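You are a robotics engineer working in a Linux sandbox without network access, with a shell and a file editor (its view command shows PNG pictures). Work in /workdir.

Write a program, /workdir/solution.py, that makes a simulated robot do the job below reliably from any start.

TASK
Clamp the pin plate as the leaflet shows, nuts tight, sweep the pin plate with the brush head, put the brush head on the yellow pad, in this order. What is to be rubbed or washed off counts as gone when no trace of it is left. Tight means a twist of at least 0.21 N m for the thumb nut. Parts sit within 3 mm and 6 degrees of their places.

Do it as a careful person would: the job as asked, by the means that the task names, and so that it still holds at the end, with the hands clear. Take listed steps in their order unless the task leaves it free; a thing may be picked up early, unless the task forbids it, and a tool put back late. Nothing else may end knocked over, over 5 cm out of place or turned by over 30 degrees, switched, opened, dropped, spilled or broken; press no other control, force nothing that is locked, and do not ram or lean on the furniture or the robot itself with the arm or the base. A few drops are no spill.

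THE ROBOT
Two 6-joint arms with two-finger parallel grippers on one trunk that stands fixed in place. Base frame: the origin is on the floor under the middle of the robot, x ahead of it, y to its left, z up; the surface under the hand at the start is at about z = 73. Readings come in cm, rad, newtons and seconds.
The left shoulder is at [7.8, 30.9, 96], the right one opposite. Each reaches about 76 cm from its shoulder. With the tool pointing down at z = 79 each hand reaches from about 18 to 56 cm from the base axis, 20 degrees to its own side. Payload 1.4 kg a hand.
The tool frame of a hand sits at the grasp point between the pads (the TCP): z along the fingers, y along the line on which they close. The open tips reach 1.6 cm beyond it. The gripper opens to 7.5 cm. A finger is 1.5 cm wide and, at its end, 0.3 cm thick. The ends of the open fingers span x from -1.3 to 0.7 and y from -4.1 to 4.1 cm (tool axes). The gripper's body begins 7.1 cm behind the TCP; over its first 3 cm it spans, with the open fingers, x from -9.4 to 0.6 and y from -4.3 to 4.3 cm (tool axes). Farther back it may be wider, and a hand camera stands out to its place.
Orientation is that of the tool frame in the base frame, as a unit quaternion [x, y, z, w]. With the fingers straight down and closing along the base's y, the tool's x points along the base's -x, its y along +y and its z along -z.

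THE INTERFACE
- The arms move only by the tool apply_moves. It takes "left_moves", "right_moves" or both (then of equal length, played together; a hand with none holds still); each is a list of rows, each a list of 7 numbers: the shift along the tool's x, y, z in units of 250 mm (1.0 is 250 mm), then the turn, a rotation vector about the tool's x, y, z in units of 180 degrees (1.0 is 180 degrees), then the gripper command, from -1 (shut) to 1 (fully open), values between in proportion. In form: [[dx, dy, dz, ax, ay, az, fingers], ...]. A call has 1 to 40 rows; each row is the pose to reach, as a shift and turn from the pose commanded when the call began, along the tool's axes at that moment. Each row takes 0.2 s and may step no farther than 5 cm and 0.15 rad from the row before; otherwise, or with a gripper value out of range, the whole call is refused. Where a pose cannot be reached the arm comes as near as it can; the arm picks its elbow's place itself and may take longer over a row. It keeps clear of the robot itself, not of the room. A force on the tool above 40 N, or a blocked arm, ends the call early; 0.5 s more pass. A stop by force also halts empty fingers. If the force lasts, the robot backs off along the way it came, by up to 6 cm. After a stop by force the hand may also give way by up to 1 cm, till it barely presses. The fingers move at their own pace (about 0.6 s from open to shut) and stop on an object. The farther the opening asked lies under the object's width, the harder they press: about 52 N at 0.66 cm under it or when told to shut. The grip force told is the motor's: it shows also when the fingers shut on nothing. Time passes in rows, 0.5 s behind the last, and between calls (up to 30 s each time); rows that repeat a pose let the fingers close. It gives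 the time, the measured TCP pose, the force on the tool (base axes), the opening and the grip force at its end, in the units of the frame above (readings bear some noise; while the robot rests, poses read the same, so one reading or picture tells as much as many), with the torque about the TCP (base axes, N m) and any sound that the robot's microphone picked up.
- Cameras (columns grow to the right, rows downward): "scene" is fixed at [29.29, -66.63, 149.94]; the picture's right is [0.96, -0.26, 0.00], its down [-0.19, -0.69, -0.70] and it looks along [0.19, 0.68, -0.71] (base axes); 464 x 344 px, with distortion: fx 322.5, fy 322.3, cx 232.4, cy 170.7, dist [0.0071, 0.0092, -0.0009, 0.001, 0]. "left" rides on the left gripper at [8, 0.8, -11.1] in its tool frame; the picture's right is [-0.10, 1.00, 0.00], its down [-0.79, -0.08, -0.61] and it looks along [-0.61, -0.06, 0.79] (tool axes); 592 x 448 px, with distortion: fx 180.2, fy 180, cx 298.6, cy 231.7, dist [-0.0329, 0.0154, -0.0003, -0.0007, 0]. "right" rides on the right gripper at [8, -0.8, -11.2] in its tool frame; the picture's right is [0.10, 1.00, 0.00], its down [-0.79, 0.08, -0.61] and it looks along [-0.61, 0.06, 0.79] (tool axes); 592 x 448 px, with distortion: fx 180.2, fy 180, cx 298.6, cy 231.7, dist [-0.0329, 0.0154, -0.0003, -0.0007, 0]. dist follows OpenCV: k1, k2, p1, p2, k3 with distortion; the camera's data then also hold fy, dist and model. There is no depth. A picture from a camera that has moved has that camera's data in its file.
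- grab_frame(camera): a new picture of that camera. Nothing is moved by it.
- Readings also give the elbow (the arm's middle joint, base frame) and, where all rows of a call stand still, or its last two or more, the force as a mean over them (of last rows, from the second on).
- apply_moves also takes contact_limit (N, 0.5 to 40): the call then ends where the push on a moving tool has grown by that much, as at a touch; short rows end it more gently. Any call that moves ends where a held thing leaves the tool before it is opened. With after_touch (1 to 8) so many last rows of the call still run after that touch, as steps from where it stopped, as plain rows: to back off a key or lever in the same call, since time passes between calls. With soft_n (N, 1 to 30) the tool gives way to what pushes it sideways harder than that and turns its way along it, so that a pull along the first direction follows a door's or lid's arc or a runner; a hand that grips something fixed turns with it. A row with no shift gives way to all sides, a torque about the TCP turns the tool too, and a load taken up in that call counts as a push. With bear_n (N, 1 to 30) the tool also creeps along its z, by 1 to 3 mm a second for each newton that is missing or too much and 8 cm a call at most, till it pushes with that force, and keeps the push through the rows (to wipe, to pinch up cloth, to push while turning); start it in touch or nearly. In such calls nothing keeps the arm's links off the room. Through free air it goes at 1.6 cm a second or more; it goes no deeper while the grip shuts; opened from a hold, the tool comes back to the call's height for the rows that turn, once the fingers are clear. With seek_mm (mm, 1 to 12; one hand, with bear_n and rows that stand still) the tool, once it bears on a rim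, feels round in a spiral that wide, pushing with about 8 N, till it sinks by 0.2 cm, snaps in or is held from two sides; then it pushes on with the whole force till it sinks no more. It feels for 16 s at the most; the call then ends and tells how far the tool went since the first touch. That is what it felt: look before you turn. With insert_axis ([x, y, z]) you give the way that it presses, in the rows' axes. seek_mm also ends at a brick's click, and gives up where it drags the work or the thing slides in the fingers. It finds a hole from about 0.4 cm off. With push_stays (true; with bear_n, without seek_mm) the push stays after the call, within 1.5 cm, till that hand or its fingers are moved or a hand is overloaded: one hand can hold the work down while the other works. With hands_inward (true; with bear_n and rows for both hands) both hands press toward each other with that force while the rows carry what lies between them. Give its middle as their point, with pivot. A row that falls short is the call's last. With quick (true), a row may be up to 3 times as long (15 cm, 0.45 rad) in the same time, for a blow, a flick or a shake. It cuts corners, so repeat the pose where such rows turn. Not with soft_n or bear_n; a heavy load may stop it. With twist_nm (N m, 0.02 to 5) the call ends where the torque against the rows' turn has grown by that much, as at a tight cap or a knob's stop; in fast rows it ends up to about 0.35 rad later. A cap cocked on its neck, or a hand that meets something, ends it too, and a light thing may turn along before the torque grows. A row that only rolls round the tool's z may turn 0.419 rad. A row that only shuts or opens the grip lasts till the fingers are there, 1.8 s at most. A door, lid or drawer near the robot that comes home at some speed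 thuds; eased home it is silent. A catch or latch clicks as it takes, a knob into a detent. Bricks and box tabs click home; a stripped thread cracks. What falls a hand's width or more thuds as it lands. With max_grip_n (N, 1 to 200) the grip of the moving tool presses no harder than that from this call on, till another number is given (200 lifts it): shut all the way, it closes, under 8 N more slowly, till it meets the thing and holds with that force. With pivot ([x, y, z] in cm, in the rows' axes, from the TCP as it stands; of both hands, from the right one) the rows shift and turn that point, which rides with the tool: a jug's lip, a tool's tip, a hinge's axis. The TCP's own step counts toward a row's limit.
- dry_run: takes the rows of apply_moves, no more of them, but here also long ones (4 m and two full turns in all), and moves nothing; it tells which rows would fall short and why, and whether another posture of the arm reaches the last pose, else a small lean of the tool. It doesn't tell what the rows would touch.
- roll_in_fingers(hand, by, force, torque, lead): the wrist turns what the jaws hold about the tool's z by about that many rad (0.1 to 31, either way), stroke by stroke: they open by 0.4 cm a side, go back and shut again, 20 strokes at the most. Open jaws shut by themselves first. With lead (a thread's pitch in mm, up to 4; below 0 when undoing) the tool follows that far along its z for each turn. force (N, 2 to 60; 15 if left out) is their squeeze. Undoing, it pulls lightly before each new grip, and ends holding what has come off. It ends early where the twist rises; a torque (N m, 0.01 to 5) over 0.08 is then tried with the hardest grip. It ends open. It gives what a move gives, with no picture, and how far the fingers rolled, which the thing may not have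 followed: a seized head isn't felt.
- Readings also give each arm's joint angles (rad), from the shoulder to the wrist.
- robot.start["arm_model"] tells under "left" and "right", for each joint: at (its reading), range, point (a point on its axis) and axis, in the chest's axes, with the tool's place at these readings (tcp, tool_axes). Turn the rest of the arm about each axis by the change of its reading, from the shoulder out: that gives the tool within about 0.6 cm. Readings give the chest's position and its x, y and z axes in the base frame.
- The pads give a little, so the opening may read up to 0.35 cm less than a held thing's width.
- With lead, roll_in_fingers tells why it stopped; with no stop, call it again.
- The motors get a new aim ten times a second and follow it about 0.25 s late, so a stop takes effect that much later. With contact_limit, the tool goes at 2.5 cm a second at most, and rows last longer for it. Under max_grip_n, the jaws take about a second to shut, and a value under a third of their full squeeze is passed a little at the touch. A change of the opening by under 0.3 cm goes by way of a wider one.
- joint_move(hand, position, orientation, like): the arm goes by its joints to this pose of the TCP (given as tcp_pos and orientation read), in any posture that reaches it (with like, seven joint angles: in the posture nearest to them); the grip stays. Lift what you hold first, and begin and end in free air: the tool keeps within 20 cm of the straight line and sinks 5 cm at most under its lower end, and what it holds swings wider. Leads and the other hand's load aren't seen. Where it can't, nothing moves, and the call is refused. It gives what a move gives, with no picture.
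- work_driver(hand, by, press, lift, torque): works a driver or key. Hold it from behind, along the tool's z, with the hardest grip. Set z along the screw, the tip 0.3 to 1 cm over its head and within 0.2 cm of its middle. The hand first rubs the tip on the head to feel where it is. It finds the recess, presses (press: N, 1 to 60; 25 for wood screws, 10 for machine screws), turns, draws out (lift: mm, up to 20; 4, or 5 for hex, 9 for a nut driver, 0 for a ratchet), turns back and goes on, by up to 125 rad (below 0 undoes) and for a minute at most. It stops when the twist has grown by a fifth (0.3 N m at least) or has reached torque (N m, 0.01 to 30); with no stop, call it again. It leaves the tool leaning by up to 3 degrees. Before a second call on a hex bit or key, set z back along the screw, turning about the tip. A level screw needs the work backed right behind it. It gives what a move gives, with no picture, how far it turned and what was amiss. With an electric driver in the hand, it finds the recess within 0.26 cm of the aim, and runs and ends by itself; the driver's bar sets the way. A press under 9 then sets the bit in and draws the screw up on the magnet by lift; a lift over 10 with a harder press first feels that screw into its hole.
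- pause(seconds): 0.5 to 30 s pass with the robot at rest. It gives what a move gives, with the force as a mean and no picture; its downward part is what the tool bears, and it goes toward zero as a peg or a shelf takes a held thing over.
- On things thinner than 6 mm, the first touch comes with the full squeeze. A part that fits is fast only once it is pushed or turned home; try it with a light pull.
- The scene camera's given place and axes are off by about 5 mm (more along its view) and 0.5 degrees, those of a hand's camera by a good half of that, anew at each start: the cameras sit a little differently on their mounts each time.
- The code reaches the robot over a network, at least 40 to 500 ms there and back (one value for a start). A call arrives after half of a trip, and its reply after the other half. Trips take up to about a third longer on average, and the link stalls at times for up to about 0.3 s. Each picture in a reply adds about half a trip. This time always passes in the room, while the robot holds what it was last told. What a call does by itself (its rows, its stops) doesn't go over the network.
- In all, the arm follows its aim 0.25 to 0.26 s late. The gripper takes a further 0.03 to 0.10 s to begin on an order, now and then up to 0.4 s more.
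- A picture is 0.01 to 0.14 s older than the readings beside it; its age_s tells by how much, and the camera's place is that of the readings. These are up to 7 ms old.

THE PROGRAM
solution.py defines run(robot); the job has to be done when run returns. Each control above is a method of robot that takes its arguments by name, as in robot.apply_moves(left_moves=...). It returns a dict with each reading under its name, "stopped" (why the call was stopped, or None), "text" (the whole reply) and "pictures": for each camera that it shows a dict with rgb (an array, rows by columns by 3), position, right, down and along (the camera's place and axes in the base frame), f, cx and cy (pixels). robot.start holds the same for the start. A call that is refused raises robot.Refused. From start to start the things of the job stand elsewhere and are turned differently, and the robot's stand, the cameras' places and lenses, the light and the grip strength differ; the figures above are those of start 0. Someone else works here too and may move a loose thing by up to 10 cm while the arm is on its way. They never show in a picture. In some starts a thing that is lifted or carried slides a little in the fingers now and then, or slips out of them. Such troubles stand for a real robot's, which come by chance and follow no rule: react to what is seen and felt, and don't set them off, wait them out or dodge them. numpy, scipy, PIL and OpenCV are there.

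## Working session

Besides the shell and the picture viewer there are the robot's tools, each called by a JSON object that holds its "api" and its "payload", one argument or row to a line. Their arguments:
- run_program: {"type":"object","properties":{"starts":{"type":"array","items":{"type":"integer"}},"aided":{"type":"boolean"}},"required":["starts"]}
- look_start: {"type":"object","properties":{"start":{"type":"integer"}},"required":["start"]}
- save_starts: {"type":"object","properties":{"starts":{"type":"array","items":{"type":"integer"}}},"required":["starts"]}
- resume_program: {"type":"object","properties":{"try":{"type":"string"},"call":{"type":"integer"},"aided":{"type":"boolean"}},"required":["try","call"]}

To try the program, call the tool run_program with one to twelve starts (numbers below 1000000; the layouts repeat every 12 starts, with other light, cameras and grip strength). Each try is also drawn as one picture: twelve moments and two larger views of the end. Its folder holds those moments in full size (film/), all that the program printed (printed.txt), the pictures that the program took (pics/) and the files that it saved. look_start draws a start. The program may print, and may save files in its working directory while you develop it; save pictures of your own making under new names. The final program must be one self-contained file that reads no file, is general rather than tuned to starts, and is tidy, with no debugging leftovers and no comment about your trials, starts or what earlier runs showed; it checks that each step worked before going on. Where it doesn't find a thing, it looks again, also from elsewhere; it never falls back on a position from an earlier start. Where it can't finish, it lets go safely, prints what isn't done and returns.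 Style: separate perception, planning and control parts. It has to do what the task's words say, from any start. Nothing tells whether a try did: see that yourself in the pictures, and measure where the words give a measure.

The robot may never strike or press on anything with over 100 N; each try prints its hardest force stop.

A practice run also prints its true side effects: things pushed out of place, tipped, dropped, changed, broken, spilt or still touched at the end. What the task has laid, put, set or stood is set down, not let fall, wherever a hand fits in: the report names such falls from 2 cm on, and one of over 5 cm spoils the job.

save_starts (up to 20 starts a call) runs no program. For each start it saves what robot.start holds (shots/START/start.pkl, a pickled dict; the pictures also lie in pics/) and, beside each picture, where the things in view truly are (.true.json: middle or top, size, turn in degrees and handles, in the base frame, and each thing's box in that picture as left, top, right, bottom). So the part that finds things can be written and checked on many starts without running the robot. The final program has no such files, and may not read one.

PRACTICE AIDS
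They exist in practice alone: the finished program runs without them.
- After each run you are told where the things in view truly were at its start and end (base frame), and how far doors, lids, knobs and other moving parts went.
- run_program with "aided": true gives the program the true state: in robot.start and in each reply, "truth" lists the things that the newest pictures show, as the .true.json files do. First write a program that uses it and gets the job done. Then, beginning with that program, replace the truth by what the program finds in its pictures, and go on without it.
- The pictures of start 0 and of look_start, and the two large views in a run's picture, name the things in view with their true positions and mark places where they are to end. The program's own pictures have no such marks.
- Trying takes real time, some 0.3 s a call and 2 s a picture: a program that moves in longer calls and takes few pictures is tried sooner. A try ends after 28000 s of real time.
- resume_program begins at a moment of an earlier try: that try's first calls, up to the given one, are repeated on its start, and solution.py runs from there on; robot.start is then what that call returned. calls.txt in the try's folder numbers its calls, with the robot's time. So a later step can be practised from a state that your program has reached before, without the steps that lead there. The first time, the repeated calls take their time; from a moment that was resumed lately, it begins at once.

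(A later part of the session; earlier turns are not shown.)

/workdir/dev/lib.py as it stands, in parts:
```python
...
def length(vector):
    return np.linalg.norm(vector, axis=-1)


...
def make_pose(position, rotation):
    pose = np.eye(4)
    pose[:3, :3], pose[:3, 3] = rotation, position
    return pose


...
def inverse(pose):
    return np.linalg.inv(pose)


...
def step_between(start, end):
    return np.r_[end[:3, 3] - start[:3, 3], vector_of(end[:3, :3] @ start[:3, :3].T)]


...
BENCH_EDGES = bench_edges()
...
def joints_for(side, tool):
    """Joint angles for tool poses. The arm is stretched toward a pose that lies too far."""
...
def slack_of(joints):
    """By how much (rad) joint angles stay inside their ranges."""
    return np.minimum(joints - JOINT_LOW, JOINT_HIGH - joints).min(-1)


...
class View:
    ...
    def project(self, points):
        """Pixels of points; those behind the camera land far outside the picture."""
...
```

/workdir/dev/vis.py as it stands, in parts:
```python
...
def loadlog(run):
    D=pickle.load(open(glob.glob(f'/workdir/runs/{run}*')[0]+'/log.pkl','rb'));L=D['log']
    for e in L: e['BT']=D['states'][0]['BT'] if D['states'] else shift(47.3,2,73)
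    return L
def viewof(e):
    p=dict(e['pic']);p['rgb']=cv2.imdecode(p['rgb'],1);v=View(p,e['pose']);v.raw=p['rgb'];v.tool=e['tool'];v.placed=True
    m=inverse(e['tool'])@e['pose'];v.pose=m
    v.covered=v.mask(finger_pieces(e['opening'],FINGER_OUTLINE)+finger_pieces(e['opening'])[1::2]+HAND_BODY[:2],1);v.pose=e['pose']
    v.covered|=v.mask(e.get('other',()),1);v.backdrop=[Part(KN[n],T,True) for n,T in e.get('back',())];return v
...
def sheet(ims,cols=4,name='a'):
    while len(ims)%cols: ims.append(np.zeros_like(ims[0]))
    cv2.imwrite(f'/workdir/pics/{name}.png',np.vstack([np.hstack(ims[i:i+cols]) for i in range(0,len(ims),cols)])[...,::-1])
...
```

```bash
cd /workdir/dev; cat vis.py t.py; ls /workdir/runs | tail -5; cat /workdir/runs/025*/notes.txt | cut -c1-200 | head -70; grep -n "" /workdir/runs/025*/calls.txt | sed -n 338,380p | cut -c1-200
```

```text
import pickle,glob,numpy as np,cv2
from lib import *
np.set_printoptions(precision=2,suppress=True,linewidth=200)
KN={k.name:k for k in KINDS}
def loadlog(run):
    D=pickle.load(open(glob.glob(f'/workdir/runs/{run}*')[0]+'/log.pkl','rb'));L=D['log']
    for e in L: e['BT']=D['states'][0]['BT'] if D['states'] else shift(47.3,2,73)
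    return L
def viewof(e):
    p=dict(e['pic']);p['rgb']=cv2.imdecode(p['rgb'],1);v=View(p,e['pose']);v.raw=p['rgb'];v.tool=e['tool'];v.placed=True
    m=inverse(e['tool'])@e['pose'];v.pose=m
    v.covered=v.mask(finger_pieces(e['opening'],FINGER_OUTLINE)+finger_pieces(e['opening'])[1::2]+HAND_BODY[:2],1);v.pose=e['pose']
    v.covered|=v.mask(e.get('other',()),1);v.backdrop=[Part(KN[n],T,True) for n,T in e.get('back',())];return v
def truths(e,name): return [(place(inverse(e['BT']),t['centre']),t) for t in e['truth'] or [] if t['name']==name]
def crop(v,at,half=40,z=4,sets=(),label='',gamma=.8,dots=()):
    c=np.round(v.project(np.array(at,float))).astype(int) if len(at)==3 else np.array(at)
    M=np.array([[z,0,-z*(c[0]-half)+z/2-.5],[0,z,-z*(c[1]-half)+z/2-.5]],float)
    im=cv2.warpAffine((255*(v.raw/255.)**gamma).astype(np.uint8),M,(2*half*z,2*half*z),flags=cv2.INTER_CUBIC)
    for pieces,col in zip(sets,[(255,0,255),(0,255,0),(255,255,0),(0,255,255)]):
        pts,_=silhouette(v,pieces,1.5)
        for p in v.project(pts)@M[:,:2].T+M[:,2]: cv2.circle(im,tuple(np.round(p).astype(int)),1,col,-1)
    for d in dots: cv2.circle(im,tuple(np.round(M[:,:2]@v.project(np.array(d,float))+M[:,2]).astype(int)),2,(255,0,0),-1)
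    cv2.putText(im,label,(3,14),0,.45,(255,255,0),1);return im
def sheet(ims,cols=4,name='a'):
    while len(ims)%cols: ims.append(np.zeros_like(ims[0]))
    cv2.imwrite(f'/workdir/pics/{name}.png',np.vstack([np.hstack(ims[i:i+cols]) for i in range(0,len(ims),cols)])[...,::-1])
def loadstate(run,call=None):
    S=pickle.load(open(glob.glob(f'/workdir/runs/{run}*')[0]+'/log.pkl','rb'))['states']
    st=S[-1] if call is None else [s for s in S if s['calls']==call][-1]
    sc=Scene();sc.furnishings=st['furn'];sc.parts=[Part(KN[n],T,f) for n,T,f in st['parts']]
    ms=[ArmModel(h,st['BT']) for h in SIDES]
    for m,a in zip(ms,st['arms']): m.__dict__.update(a['model'])
    steps=leaflet_steps()
    for g in sum(steps,[]): g.part=next((p for p in sc.parts if p.fitted and p.kind is g.kind and length((p.pose-g.pose)[:2,3])<.5),None)
    return sc,ms,steps
def desc(T): return f'lean{np.degrees(np.arccos(-T[2,2])):3.0f} hd{np.degrees(np.arctan2(-T[0,1],T[1,1])):5.0f} pit{np.degrees(np.arcsin(-T[2,0])):4.0f} jaw{np.degrees(np.arcsin(T[2,1])):4.0f}'
from vis import *
L=loadlog('025_start21');ims=[]
print([(i,round(e['share'],2)) for i,e in enumerate(L)])
g=np.stack(np.meshgrid(np.arange(8,-8,-.05),np.arange(3,-3,-.05)),-1)[...,::-1];g=np.dstack([g,np.full(g.shape[:2],PLATE_TOP)])
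for i in (3,4,7,8,11,12,15,16,19,20,23,24,29,30,31):
    if i>=len(L): break
    e=L[i];v=viewof(e);im=v.sample(v.raw,v.project(g));im=np.clip(im*1.6,0,255).astype(np.uint8);cv2.putText(im,f'{i} {e["share"]:.2f}',(3,14),0,.45,(255,255,0),1);ims.append(im)
sheet(ims,3)
a=cv2.imread('/workdir/pics/a.png');b=np.hstack([cv2.resize(viewof(L[i]).raw[...,::-1],(480,363)) for i in (4,5)]);cv2.imwrite('/workdir/pics/a.png',np.vstack([a,b]))
021_start21
022_start21
023_start21
024_start21
025_start21
 339 p-1  == t=0 real=3 brush head left 0.5 [ 6.7 27.6  5.3] lean 20 hd   25 pit  20 jaw   0 -> [ 0.   0.  11.2] lean 20 hd   -0 pit  20 jaw   0 
 342 p0   refit brush head merit 0.93 mm [-1.1 -0.5 -0.2] deg [ 0.1 -0.2  2.6] at [ 6.6 27.5  5.3] tilt 0 | err mm [-1.7 -0.9  0.1] true tilt 0
 343 p0      settle [-0.5  2.8  1.6]
 344 p0      settle [-1.   0.4  0.8]
 345 p0      settle [-0.4  0.8  0.5]
 346 p1   refit brush head merit 1.10 mm [1.6 0.4 0.1] deg [-0.   0.1 -2.1] at [ 6.8 27.6  5.3] tilt 0 | err mm [-0.  -0.5  0.1] true tilt 0
 346 p1   at grasp mm [-1.6  0.1  0.8] deg [0.4 0.3 2.4]
 347 p1   moved in shut mm [ 0.1  0.5 -2.3] deg [-0.  -0.   0.1]
 347 p1   shut 2.64 2.7
 350 p2     in hand 1 [0.4] mm [-2.3 -0.  -0.9] deg [ 0.2 -0.1  1.3] at [ 0.2  0.  11.8] tilt 2 | err mm [ 0.8  0.3 -0.5] true tilt 1
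 354 p4      low share 0.13
 355 p5     in hand 1 [0.38] mm [ 0.1 -0.1  0.1] deg [0.1 0.2 0.6] at [ 0.7 -3.8 16.2] tilt 2 | err mm [ 1.7 -3.2  0.3] true tilt 1
 357 p5      settle [-0.3  0.1 -0.6]
 358 p5   down held [-0.05 -4.58 10.9 ] F [3.0, -2.4, 0.6] stop  mm [ 0.   0.9 -0.4] deg [0.3 0.4 0.1]
 359 p5     pass 1 held [ 0.3   4.26 11.19] F [1.9, -2.5, 2.0] stop  mm [ 2.7 -4.   2.6] deg [-0.8 -0.4  0.3]
 360 p5     pass -1 held [ 0.06 -4.73 11.13] F [-3.3, 2.1, -2.8] stop  mm [ 0.5 -0.3  1.9] deg [ 0.  -0.2 -0.3]
 361 p5     pass 1 held [-0.04  4.61 11.18] F [0.9, -2.2, 0.6] stop  mm [ 1.4 -3.7  2.5] deg [-0.8 -0.4  0.5]
 362 p5     pass -1 held [ 0.11 -4.72 11.  ] F [-2.8, 2.6, -2.6] stop  mm [ 1.6 -0.5  0.7] deg [ 0.1 -0.2 -0. ]
 363 p6      true (array([ 0.5, -4.9, 11.6]), 2)
 368 p8      low share 0.1
 369 p9     in hand 1 [0.43] mm [ 0.3  0.1 -0.2] deg [0.1 0.8 0.5] at [ 0.7 -3.7 16.5] tilt 2 | err mm [ 1.2 -2.4  0.1] true tilt 1
 371 p9      settle [-0.5 -0.3 -2.2]
 372 p9   down held [-0.01 -4.75 10.97] F [3.3, -2.5, 2.2] stop  mm [-0.1 -0.6  0.2] deg [ 0.2 -0.1 -0.1]
 373 p9     pass 1 held [ 0.05  4.56 11.27] F [0.8, -2.9, 1.5] stop  mm [ 1.7 -4.5  3.4] deg [-1.3 -0.9  0.6]
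 374 p9     pass -1 held [ 0.02 -4.81 11.19] F [-2.2, 2.8, -3.1] stop  mm [ 1.  -1.2  2.5] deg [-0.3 -0.5 -0.1]
 375 p9     pass 1 held [ 0.07  4.44 11.24] F [1.3, -1.9, 2.8] stop  mm [ 2.3 -6.4  3.2] deg [-1.8 -0.9  0.5]
 376 p9     pass -1 held [-0.07 -4.75 11.2 ] F [-3.2, 2.4, -1.5] stop  mm [ 0.2 -1.3  2.5] deg [-0.4 -0.5 -0.1]
 377 p10     true (array([ 0.3, -4.9, 11.7]), 3)
 383 p13     low share 0.07
 383 p13    in hand 1 [0.46] mm [ 0.4 -0.1 -0.1] deg [0.1 0.5 0.3] at [ 1.3 -4.1 16.9] tilt 1 | err mm [-2.4  1.3 -7.5] true tilt 3
 385 p13     settle [-0.8  0.4 -0.8]
 386 p13  down held [ 0.13 -4.83 11.14] F [-3.1, 3.3, -2.4] stop  mm [ 1.3 -1.2  2. ] deg [-0.2 -0.2 -0.1]
 387 p13    pass 1 held [ 0.05  4.5  11.26] F [-1.4, -0.4, -1.9] stop  mm [ 2.7 -7.6  3.4] deg [-2.  -0.7  0.6]
 388 p13    pass -1 held [ 0.07 -4.82 11.27] F [-2.7, 1.7, -2.8] stop  mm [ 1.3 -2.5  3.4] deg [-0.3 -0.5 -0.1]
 389 p13    pass 1 held [-0.2   5.07 11.23] F [1.2, -1.4, 1.1] stop  mm [ 0.7 -4.   3. ] deg [-0.7 -0.4  0.5]
 390 p13    pass -1 held [ 0.04 -4.62 11.16] F [-2.2, 2.0, -2.6] stop  mm [ 1.5 -1.2  2.2] deg [-0.5 -0.4  0. ]
 391 p14     true (array([ 0.3, -4.7, 11.6]), 2)
 397 p17    in hand 1 [0.47] mm [ 0.2  0.1 -0.1] deg [-0.2  0.3  0.2] at [ 1.7 -4.4 17.3] tilt 1 | err mm [ 1.6 -0.8 -2.5] true tilt 2
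 399 p17     settle [0.6 0.4 0.8]
 400 p17  down held [ 0.1  -4.72 11.05] F [-2.3, 1.7, 0.5] stop  mm [ 0.9 -0.1  4.1] deg [-0.2 -0.4 -0.3]
 401 p17    pass 1 held [ 0.35  4.31 11.16] F [2.1, -1.2, 4.0] stop  mm [ 4.4 -8.2  5.5] deg [-2.1 -1.1  0.7]
 402 p17    pass -1 held [ 0.11 -4.27 11.04] F [-2.0, 3.3, -0.7] stop  mm [2.4 2.5 3.9] deg [ 0.4 -0.7 -0.1]
 403 p17    pass 1 held [ 0.01  4.82 11.16] F [1.6, -2.7, 3.1] stop  mm [ 3.5 -5.9  5.4] deg [-1.9 -1.1  0.4]
 404 p17    pass -1 held [-0.03 -4.69 11.05] F [-1.6, 1.3, 0.9] stop  mm [1.7 1.4 4.1] deg [ 0.2 -0.8 -0.2]
 405 p18     true (array([ 0. , -4.6, 11.3]), 1)
 411 p21    in hand 1 [0.44] mm [ 0.1  0.2 -0.1] deg [-0.2 -0.1  0.1] at [ 1.4 -4.3 17.5] tilt 1 | err mm [ 1.8 -0.7 -1.3] true tilt 1
 413 p21     settle [-0.1 -0.5  0.4]
 414 p21  down held [ 0.02 -4.65 11.09] F [0.4, -1.7, 5.6] stop  mm [0.1 0.5 4.4] deg [ 0.3 -0.1  0.2]
 415 p21    pass 1 held [ 0.09  4.49 11.2 ] F [0.8, -3.2, 3.3] stop  mm [ 4.4 -8.2  5.8] deg [-2.3 -1.   0.5]
 416 p21    pass -1 held [-0.09 -4.69 11.04] F [-2.8, 3.1, -0.1] stop  mm [0.9 1.2 3.9] deg [ 0.6 -0.6 -0.3]
 417 p21    pass 1 held [-0.01  4.47 11.16] F [1.2, -3.2, 3.9] stop  mm [  3.9 -10.    5.5] deg [-2.2 -1.2  0.3]
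 418 p21    pass -1 held [ 0.08 -4.69 11.03] F [-2.1, 3.7, 0.9] stop  mm [2.1 1.3 3.8] deg [ 0.5 -0.6 -0.2]
 419 p22     true (array([ 0.1, -4.6, 11.3]), 0)
 424 p24  == t=846 real=426 brush head left 0.4 [ 1.5 -4.2 17.4] lean 20 hd   -0 pit  20 jaw   0 -> [ 9.  34.5  5.3] lean 20 hd   -0 pit  20 jaw   0 
 425 p24     watch 9105 8 [-6.  8. 20.]
 428 p26    in hand 2 [0.41, 0.44] mm [ 1.8  0.1 -1.8] deg [0.1 0.6 0.8] at [ 8.6 34.5  6.5] tilt 1 | err mm [-0.4 -0.2  0.7] true tilt 2
 429 p26     settle [-1.7 -0.5  1.3]
 430 p26  lowered left -0.04 True [-1.2, 0.7, 1.9] mm [-0.3 -0.1 -0.4] deg [0.  0.2 0.1]
 434 p28  sits brush head rating 0.63 agreement 0.50 mm [ 0.  -0.7  0.1] deg [ 1.2 -0.3 -0.7] at [ 9.  34.5  5.3] tilt 0 | err mm [0. 1. 0.] true tilt 0
338:338 697.5 s grab_frame
339:339 698.7 s pause
340:340 703.9 s apply_moves
341:341 709.8 s apply_moves
342:342 709.9 s grab_frame
343:343 711.9 s apply_moves
344:344 713.3 s apply_moves
345:345 715.5 s apply_moves
346:346 715.6 s grab_frame
347:347 717.4 s apply_moves
348:348 718.4 s apply_moves
349:349 722.6 s apply_moves
350:350 722.7 s grab_frame
351:351 725.5 s apply_moves
352:352 725.6 s grab_frame
353:353 727.6 s apply_moves
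354:354 727.7 s grab_frame
355:355 728.1 s grab_frame
356:356 730.7 s apply_moves
357:357 732.5 s apply_moves
358:358 734.2 s apply_moves
359:359 736.8 s apply_moves
360:360 739.5 s apply_moves
361:361 742.3 s apply_moves
362:362 745.2 s apply_moves
363:363 745.3 s grab_frame
364:364 746.9 s apply_moves
365:365 748.8 s apply_moves
366:366 748.9 s grab_frame
367:367 750.9 s apply_moves
368:368 751.1 s grab_frame
369:369 751.5 s grab_frame
370:370 754.0 s apply_moves
371:371 755.8 s apply_moves
372:372 757.3 s apply_moves
373:373 760.1 s apply_moves
374:374 763.0 s apply_moves
375:375 765.8 s apply_moves
376:376 768.8 s apply_moves
377:377 768.9 s grab_frame
378:378 770.5 s apply_moves
379:379 772.4 s apply_moves
380:380 772.6 s grab_frame
```

```bash
cd /workdir/dev; cat > t.py <<'E'
from vis import *
L=loadlog('025_start21');ims=[]
for i in range(2,18):
    e=L[i];j=joints_for(e['side'],e['reading'])
    print(i,e['calls'],round(e['share'],2),e['pic'].get('age_s'),'read',e['reading'][:3,3],'joints',j,'slack',slack_of(j).round(2),'pose',e['pose'][:3,3], 'tool',e['tool'][:3,3])
for i in (3,4,5,8,9,12):
    e=L[i];v=viewof(e);im=v.raw.copy()
    for p in v.project(BENCH_EDGES[0]): 
        if (abs(p)<2000).all(): cv2.circle(im,tuple(np.round(p).astype(int)),0,(255,0,255),-1)
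    cv2.putText(im,f'{i}',(3,14),0,.45,(255,255,0),1);ims.append(im[:300])
sheet(ims,2)
E
python t.py
```

```text
2 350 0.76 0.044 read [46.92  1.19 88.7 ] joints [-0.63  0.79  1.09  0.95 -0.2  -0.59] slack 0.58 pose [-11.21   0.52  22.89] tool [-0.39 -0.02 15.18]
3 352 0.74 0.044 read [48.4   5.48 93.93] joints [-0.55  0.72  1.01  1.07 -0.19 -0.53] slack 0.46 pose [-9.89  4.37 28.01] tool [ 1.06  4.15 20.46]
4 354 0.13 0.026 read [48.25 -3.09 94.27] joints [-0.68  1.07  0.36  1.36 -0.22 -0.65] slack -0.06 pose [-10.08  -3.6   27.99] tool [ 1.04 -4.24 20.73]
5 355 0.57 0.03 read [48.25 -3.09 94.27] joints [-0.68  1.07  0.36  1.36 -0.22 -0.65] slack -0.06 pose [-10.64  -3.36  27.46] tool [ 0.13 -3.85 19.67]
6 363 0.72 0.037 read [47.04 -3.87 88.38] joints [-0.71  0.91  0.89  0.99 -0.23 -0.69] slack 0.47 pose [-11.26  -4.4   22.03] tool [-0.09 -4.89 14.83]
7 366 0.76 0.027 read [48.16  5.4  94.16] joints [-0.55  0.69  1.04  1.05 -0.19 -0.53] slack 0.48 pose [-10.18   4.41  28.13] tool [ 0.82  4.14 20.67]
8 368 0.1 0.051 read [48.29 -3.05 94.53] joints [-0.68  1.06  0.35  1.36 -0.22 -0.65] slack -0.07 pose [-10.1   -3.57  28.18] tool [ 1.03 -4.17 20.93]
9 369 0.55 0.033 read [48.29 -3.05 94.53] joints [-0.68  1.06  0.35  1.36 -0.22 -0.65] slack -0.07 pose [-10.6   -3.35  27.68] tool [ 0.21 -3.77 19.94]
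10 377 0.79 0.043 read [46.74 -3.86 88.5 ] joints [-0.72  0.88  0.96  0.94 -0.24 -0.7 ] slack 0.54 pose [-11.65  -4.44  21.94] tool [-0.35 -4.89 14.94]
11 380 0.76 0.043 read [47.99  5.43 93.98] joints [-0.55  0.67  1.1   1.01 -0.2  -0.54] slack 0.52 pose [-10.45   4.4   27.77] tool [ 0.66  4.18 20.46]
12 382 0.71 0.045 read [48.3  -3.04 94.42] joints [-0.68  1.02  0.45  1.31 -0.23 -0.66] slack 0.03 pose [-10.41  -3.6   27.62] tool [ 0.67 -4.04 20.27]
13 383 0.07 0.049 read [48.3  -3.04 94.42] joints [-0.68  1.02  0.45  1.31 -0.23 -0.66] slack 0.03 pose [-10.41  -3.6   27.62] tool [ 0.67 -4.04 20.27]
14 391 0.76 0.043 read [46.78 -3.63 88.4 ] joints [-0.71  0.87  0.98  0.93 -0.25 -0.71] slack 0.56 pose [-11.67  -4.31  21.83] tool [-0.36 -4.64 14.84]
15 394 0.76 0.047 read [48.19  5.16 93.99] joints [-0.56  0.67  1.09  1.   -0.21 -0.56] slack 0.53 pose [-10.32   4.04  27.65] tool [ 0.88  3.92 20.47]
16 396 0.76 0.038 read [48.27 -3.14 94.43] joints [-0.69  1.02  0.46  1.3  -0.24 -0.67] slack 0.04 pose [-10.39  -3.85  27.63] tool [ 0.78 -4.2  20.43]
17 397 0.64 0.022 read [48.27 -3.14 94.43] joints [-0.69  1.02  0.46  1.3  -0.24 -0.67] slack 0.04 pose [-10.28  -3.96  27.79] tool [ 0.99 -4.34 20.74]
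```

View /workdir/pics/a.png

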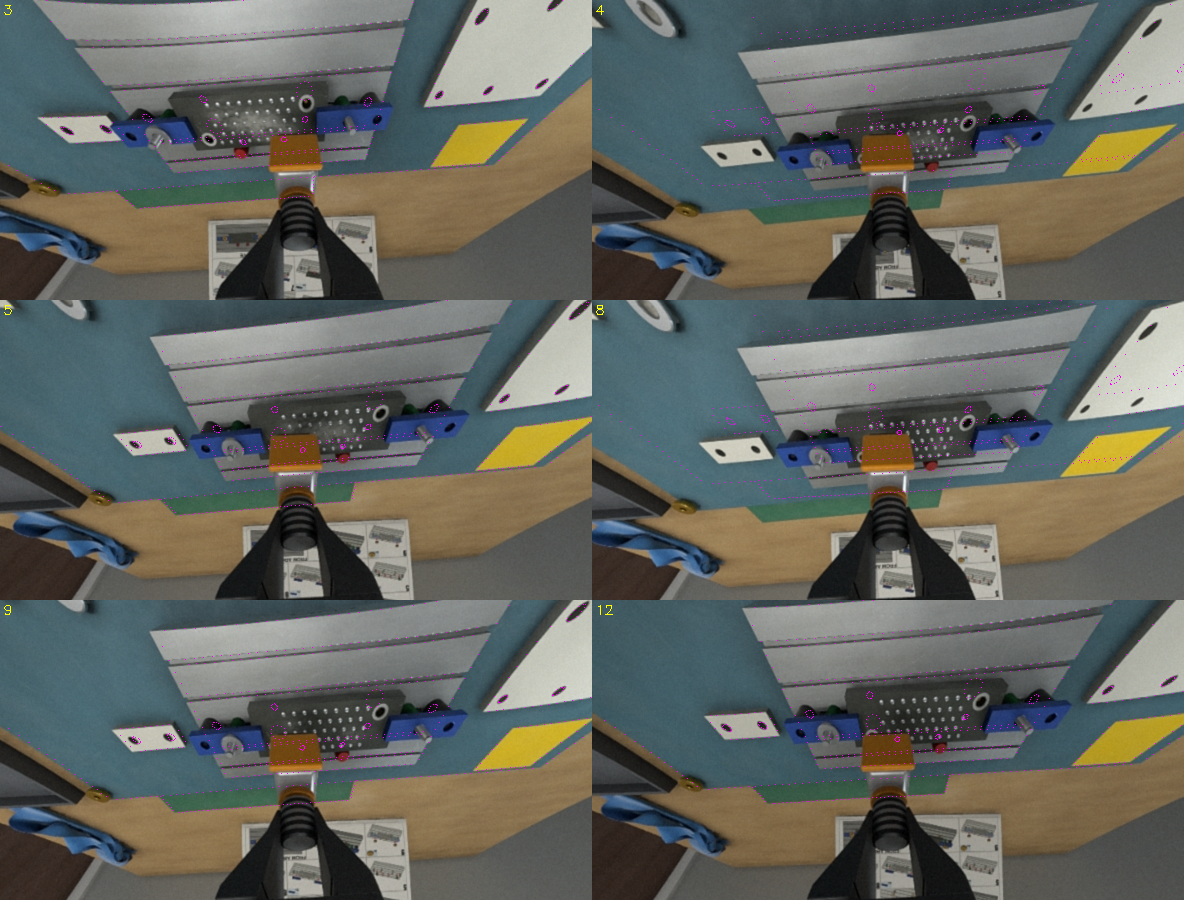

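```bash
cd /workdir/dev; cat > t.py <<'E'
from vis import *
import sys
for run in sys.argv[1:]:
  L=loadlog(run);ref={}
  for i,e in enumerate(L):
    p=e['pic'];P=make_pose(p['position'],np.array([p['right'],p['down'],p['along']]).T);m=inverse(e['reading'])@P
    ref.setdefault(e['side'],m);s=step_between(e['reading']@ref[e['side']],P)
    j=joints_for(e['side'],e['reading'])
    if length(s[:3])>.06: print(run,i,e['calls'],round(e['share'],2),'moved mm',s[:3]*10,np.degrees(s[3:]),'joints',j)
  print(run,len(L),list(L[0]['pic']))
E
python t.py 025 016 017 018; ls /workdir/runs/025*/; cat /workdir/start0/pics/000_left.json | head -40
```

```text
025 3 352 0.74 moved mm [0.44 0.04 0.51] [-0.08  0.03 -0.04] joints [-0.55  0.72  1.01  1.07 -0.19 -0.53]
025 4 354 0.13 moved mm [0.08 1.06 0.59] [ 0.15  0.36 -0.15] joints [-0.68  1.07  0.36  1.36 -0.22 -0.65]
025 5 355 0.57 moved mm [-0.42  1.16  0.59] [ 0.23  0.47 -0.13] joints [-0.68  1.07  0.36  1.36 -0.22 -0.65]
025 7 366 0.76 moved mm [0.34 0.   0.53] [-0.02  0.12 -0.04] joints [-0.55  0.69  1.04  1.05 -0.19 -0.53]
025 8 368 0.1 moved mm [-0.29  0.61  0.71] [0.17 0.2  0.  ] joints [-0.68  1.06  0.35  1.36 -0.22 -0.65]
025 9 369 0.55 moved mm [-0.39  0.91  0.51] [ 0.27  0.34 -0.  ] joints [-0.68  1.06  0.35  1.36 -0.22 -0.65]
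025 10 377 0.79 moved mm [ 0.45 -0.69  0.56] [-0.03  0.11  0.  ] joints [-0.72  0.88  0.96  0.94 -0.24 -0.7 ]
025 11 380 0.76 moved mm [ 0.39 -0.19  0.46] [ 0.    0.12 -0.01] joints [-0.55  0.67  1.1   1.01 -0.2  -0.54]
025 12 382 0.71 moved mm [0.49 0.25 0.29] [-0.09  0.09 -0.03] joints [-0.68  1.02  0.45  1.31 -0.23 -0.66]
025 13 383 0.07 moved mm [ 0.59 -0.05  1.19] [-0.23 -0.07 -0.02] joints [-0.68  1.02  0.45  1.31 -0.23 -0.66]
025 14 391 0.76 moved mm [ 0.33 -0.38  0.56] [0.02 0.13 0.04] joints [-0.71  0.87  0.98  0.93 -0.25 -0.71]
025 15 394 0.76 moved mm [ 0.56 -0.16  0.31] [ 0.02  0.07 -0.07] joints [-0.56  0.67  1.09  1.   -0.21 -0.56]
025 17 397 0.64 moved mm [ 0.57 -0.04  1.2 ] [-0.23 -0.08 -0.07] joints [-0.69  1.02  0.46  1.3  -0.24 -0.67]
025 22 419 0.77 moved mm [ 0.41 -0.2   0.66] [-0.05  0.1  -0.07] joints [-0.72  0.88  0.97  0.94 -0.26 -0.7 ]
025 23 422 0.75 moved mm [ 0.6   0.21 -0.12] [-0.02  0.05 -0.02] joints [-0.55  0.66  1.11  1.   -0.2  -0.56]
025 24 424 0.78 moved mm [0.69 0.32 1.55] [-0.09 -0.13  0.05] joints [-0.69  0.99  0.51  1.28 -0.23 -0.68]
025 27 433 0.6 moved mm [ 0.45 -0.08  0.5 ] [-0.09  0.01  0.01] joints [0.14 0.74 1.31 0.66 0.04 0.09]
025 29 437 0.78 moved mm [ 1.07 -1.68  0.12] [0.09 0.14 0.02] joints [-0.56  0.83  1.09  1.1   0.08  0.95]
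025 30 439 0.78 moved mm [ 1.15 -0.6   0.2 ] [ 0.07  0.09 -0.04] joints [-0.61  0.77  1.23  1.    0.01  0.04]
025 32 ['position', 'right', 'down', 'along', 'f', 'cx', 'cy', 'fy', 'dist', 'model', 'age_s', 'rgb']
calls.txt
film
film.png
log.pkl
notes.txt
pics
printed.txt
solution.py
{"position": [19.8, 44.29, 111.71], "right": [0.0932, 0.9956, 0.0104], "down": [0.7884, -0.0802, 0.6099], "along": [0.608, -0.0486, -0.7924], "f": 180.2, "cx": 298.6, "cy": 231.7, "fy": 180.0, "dist": [-0.0329, 0.0154, -0.0003, -0.0007, 0], "model": "radial", "age_s": 0.031}Traceback (most recent call last):
  File "/workdir/dev/t.py", line 4, in <module>
    L=loadlog(run);ref={}
  File "/workdir/dev/vis.py", line 6, in loadlog
    D=pickle.load(open(glob.glob(f'/workdir/runs/{run}*')[0]+'/log.pkl','rb'));L=D['log']
                  ~~~~^^^^^^^^^^^^^^^^^^^^^^^^^^^^^^^^^^^^^^^^^^^^^^^^^^^^^^^
FileNotFoundError: [Errno 2] No such file or directory: '/workdir/runs/016_start4/log.pkl'
```

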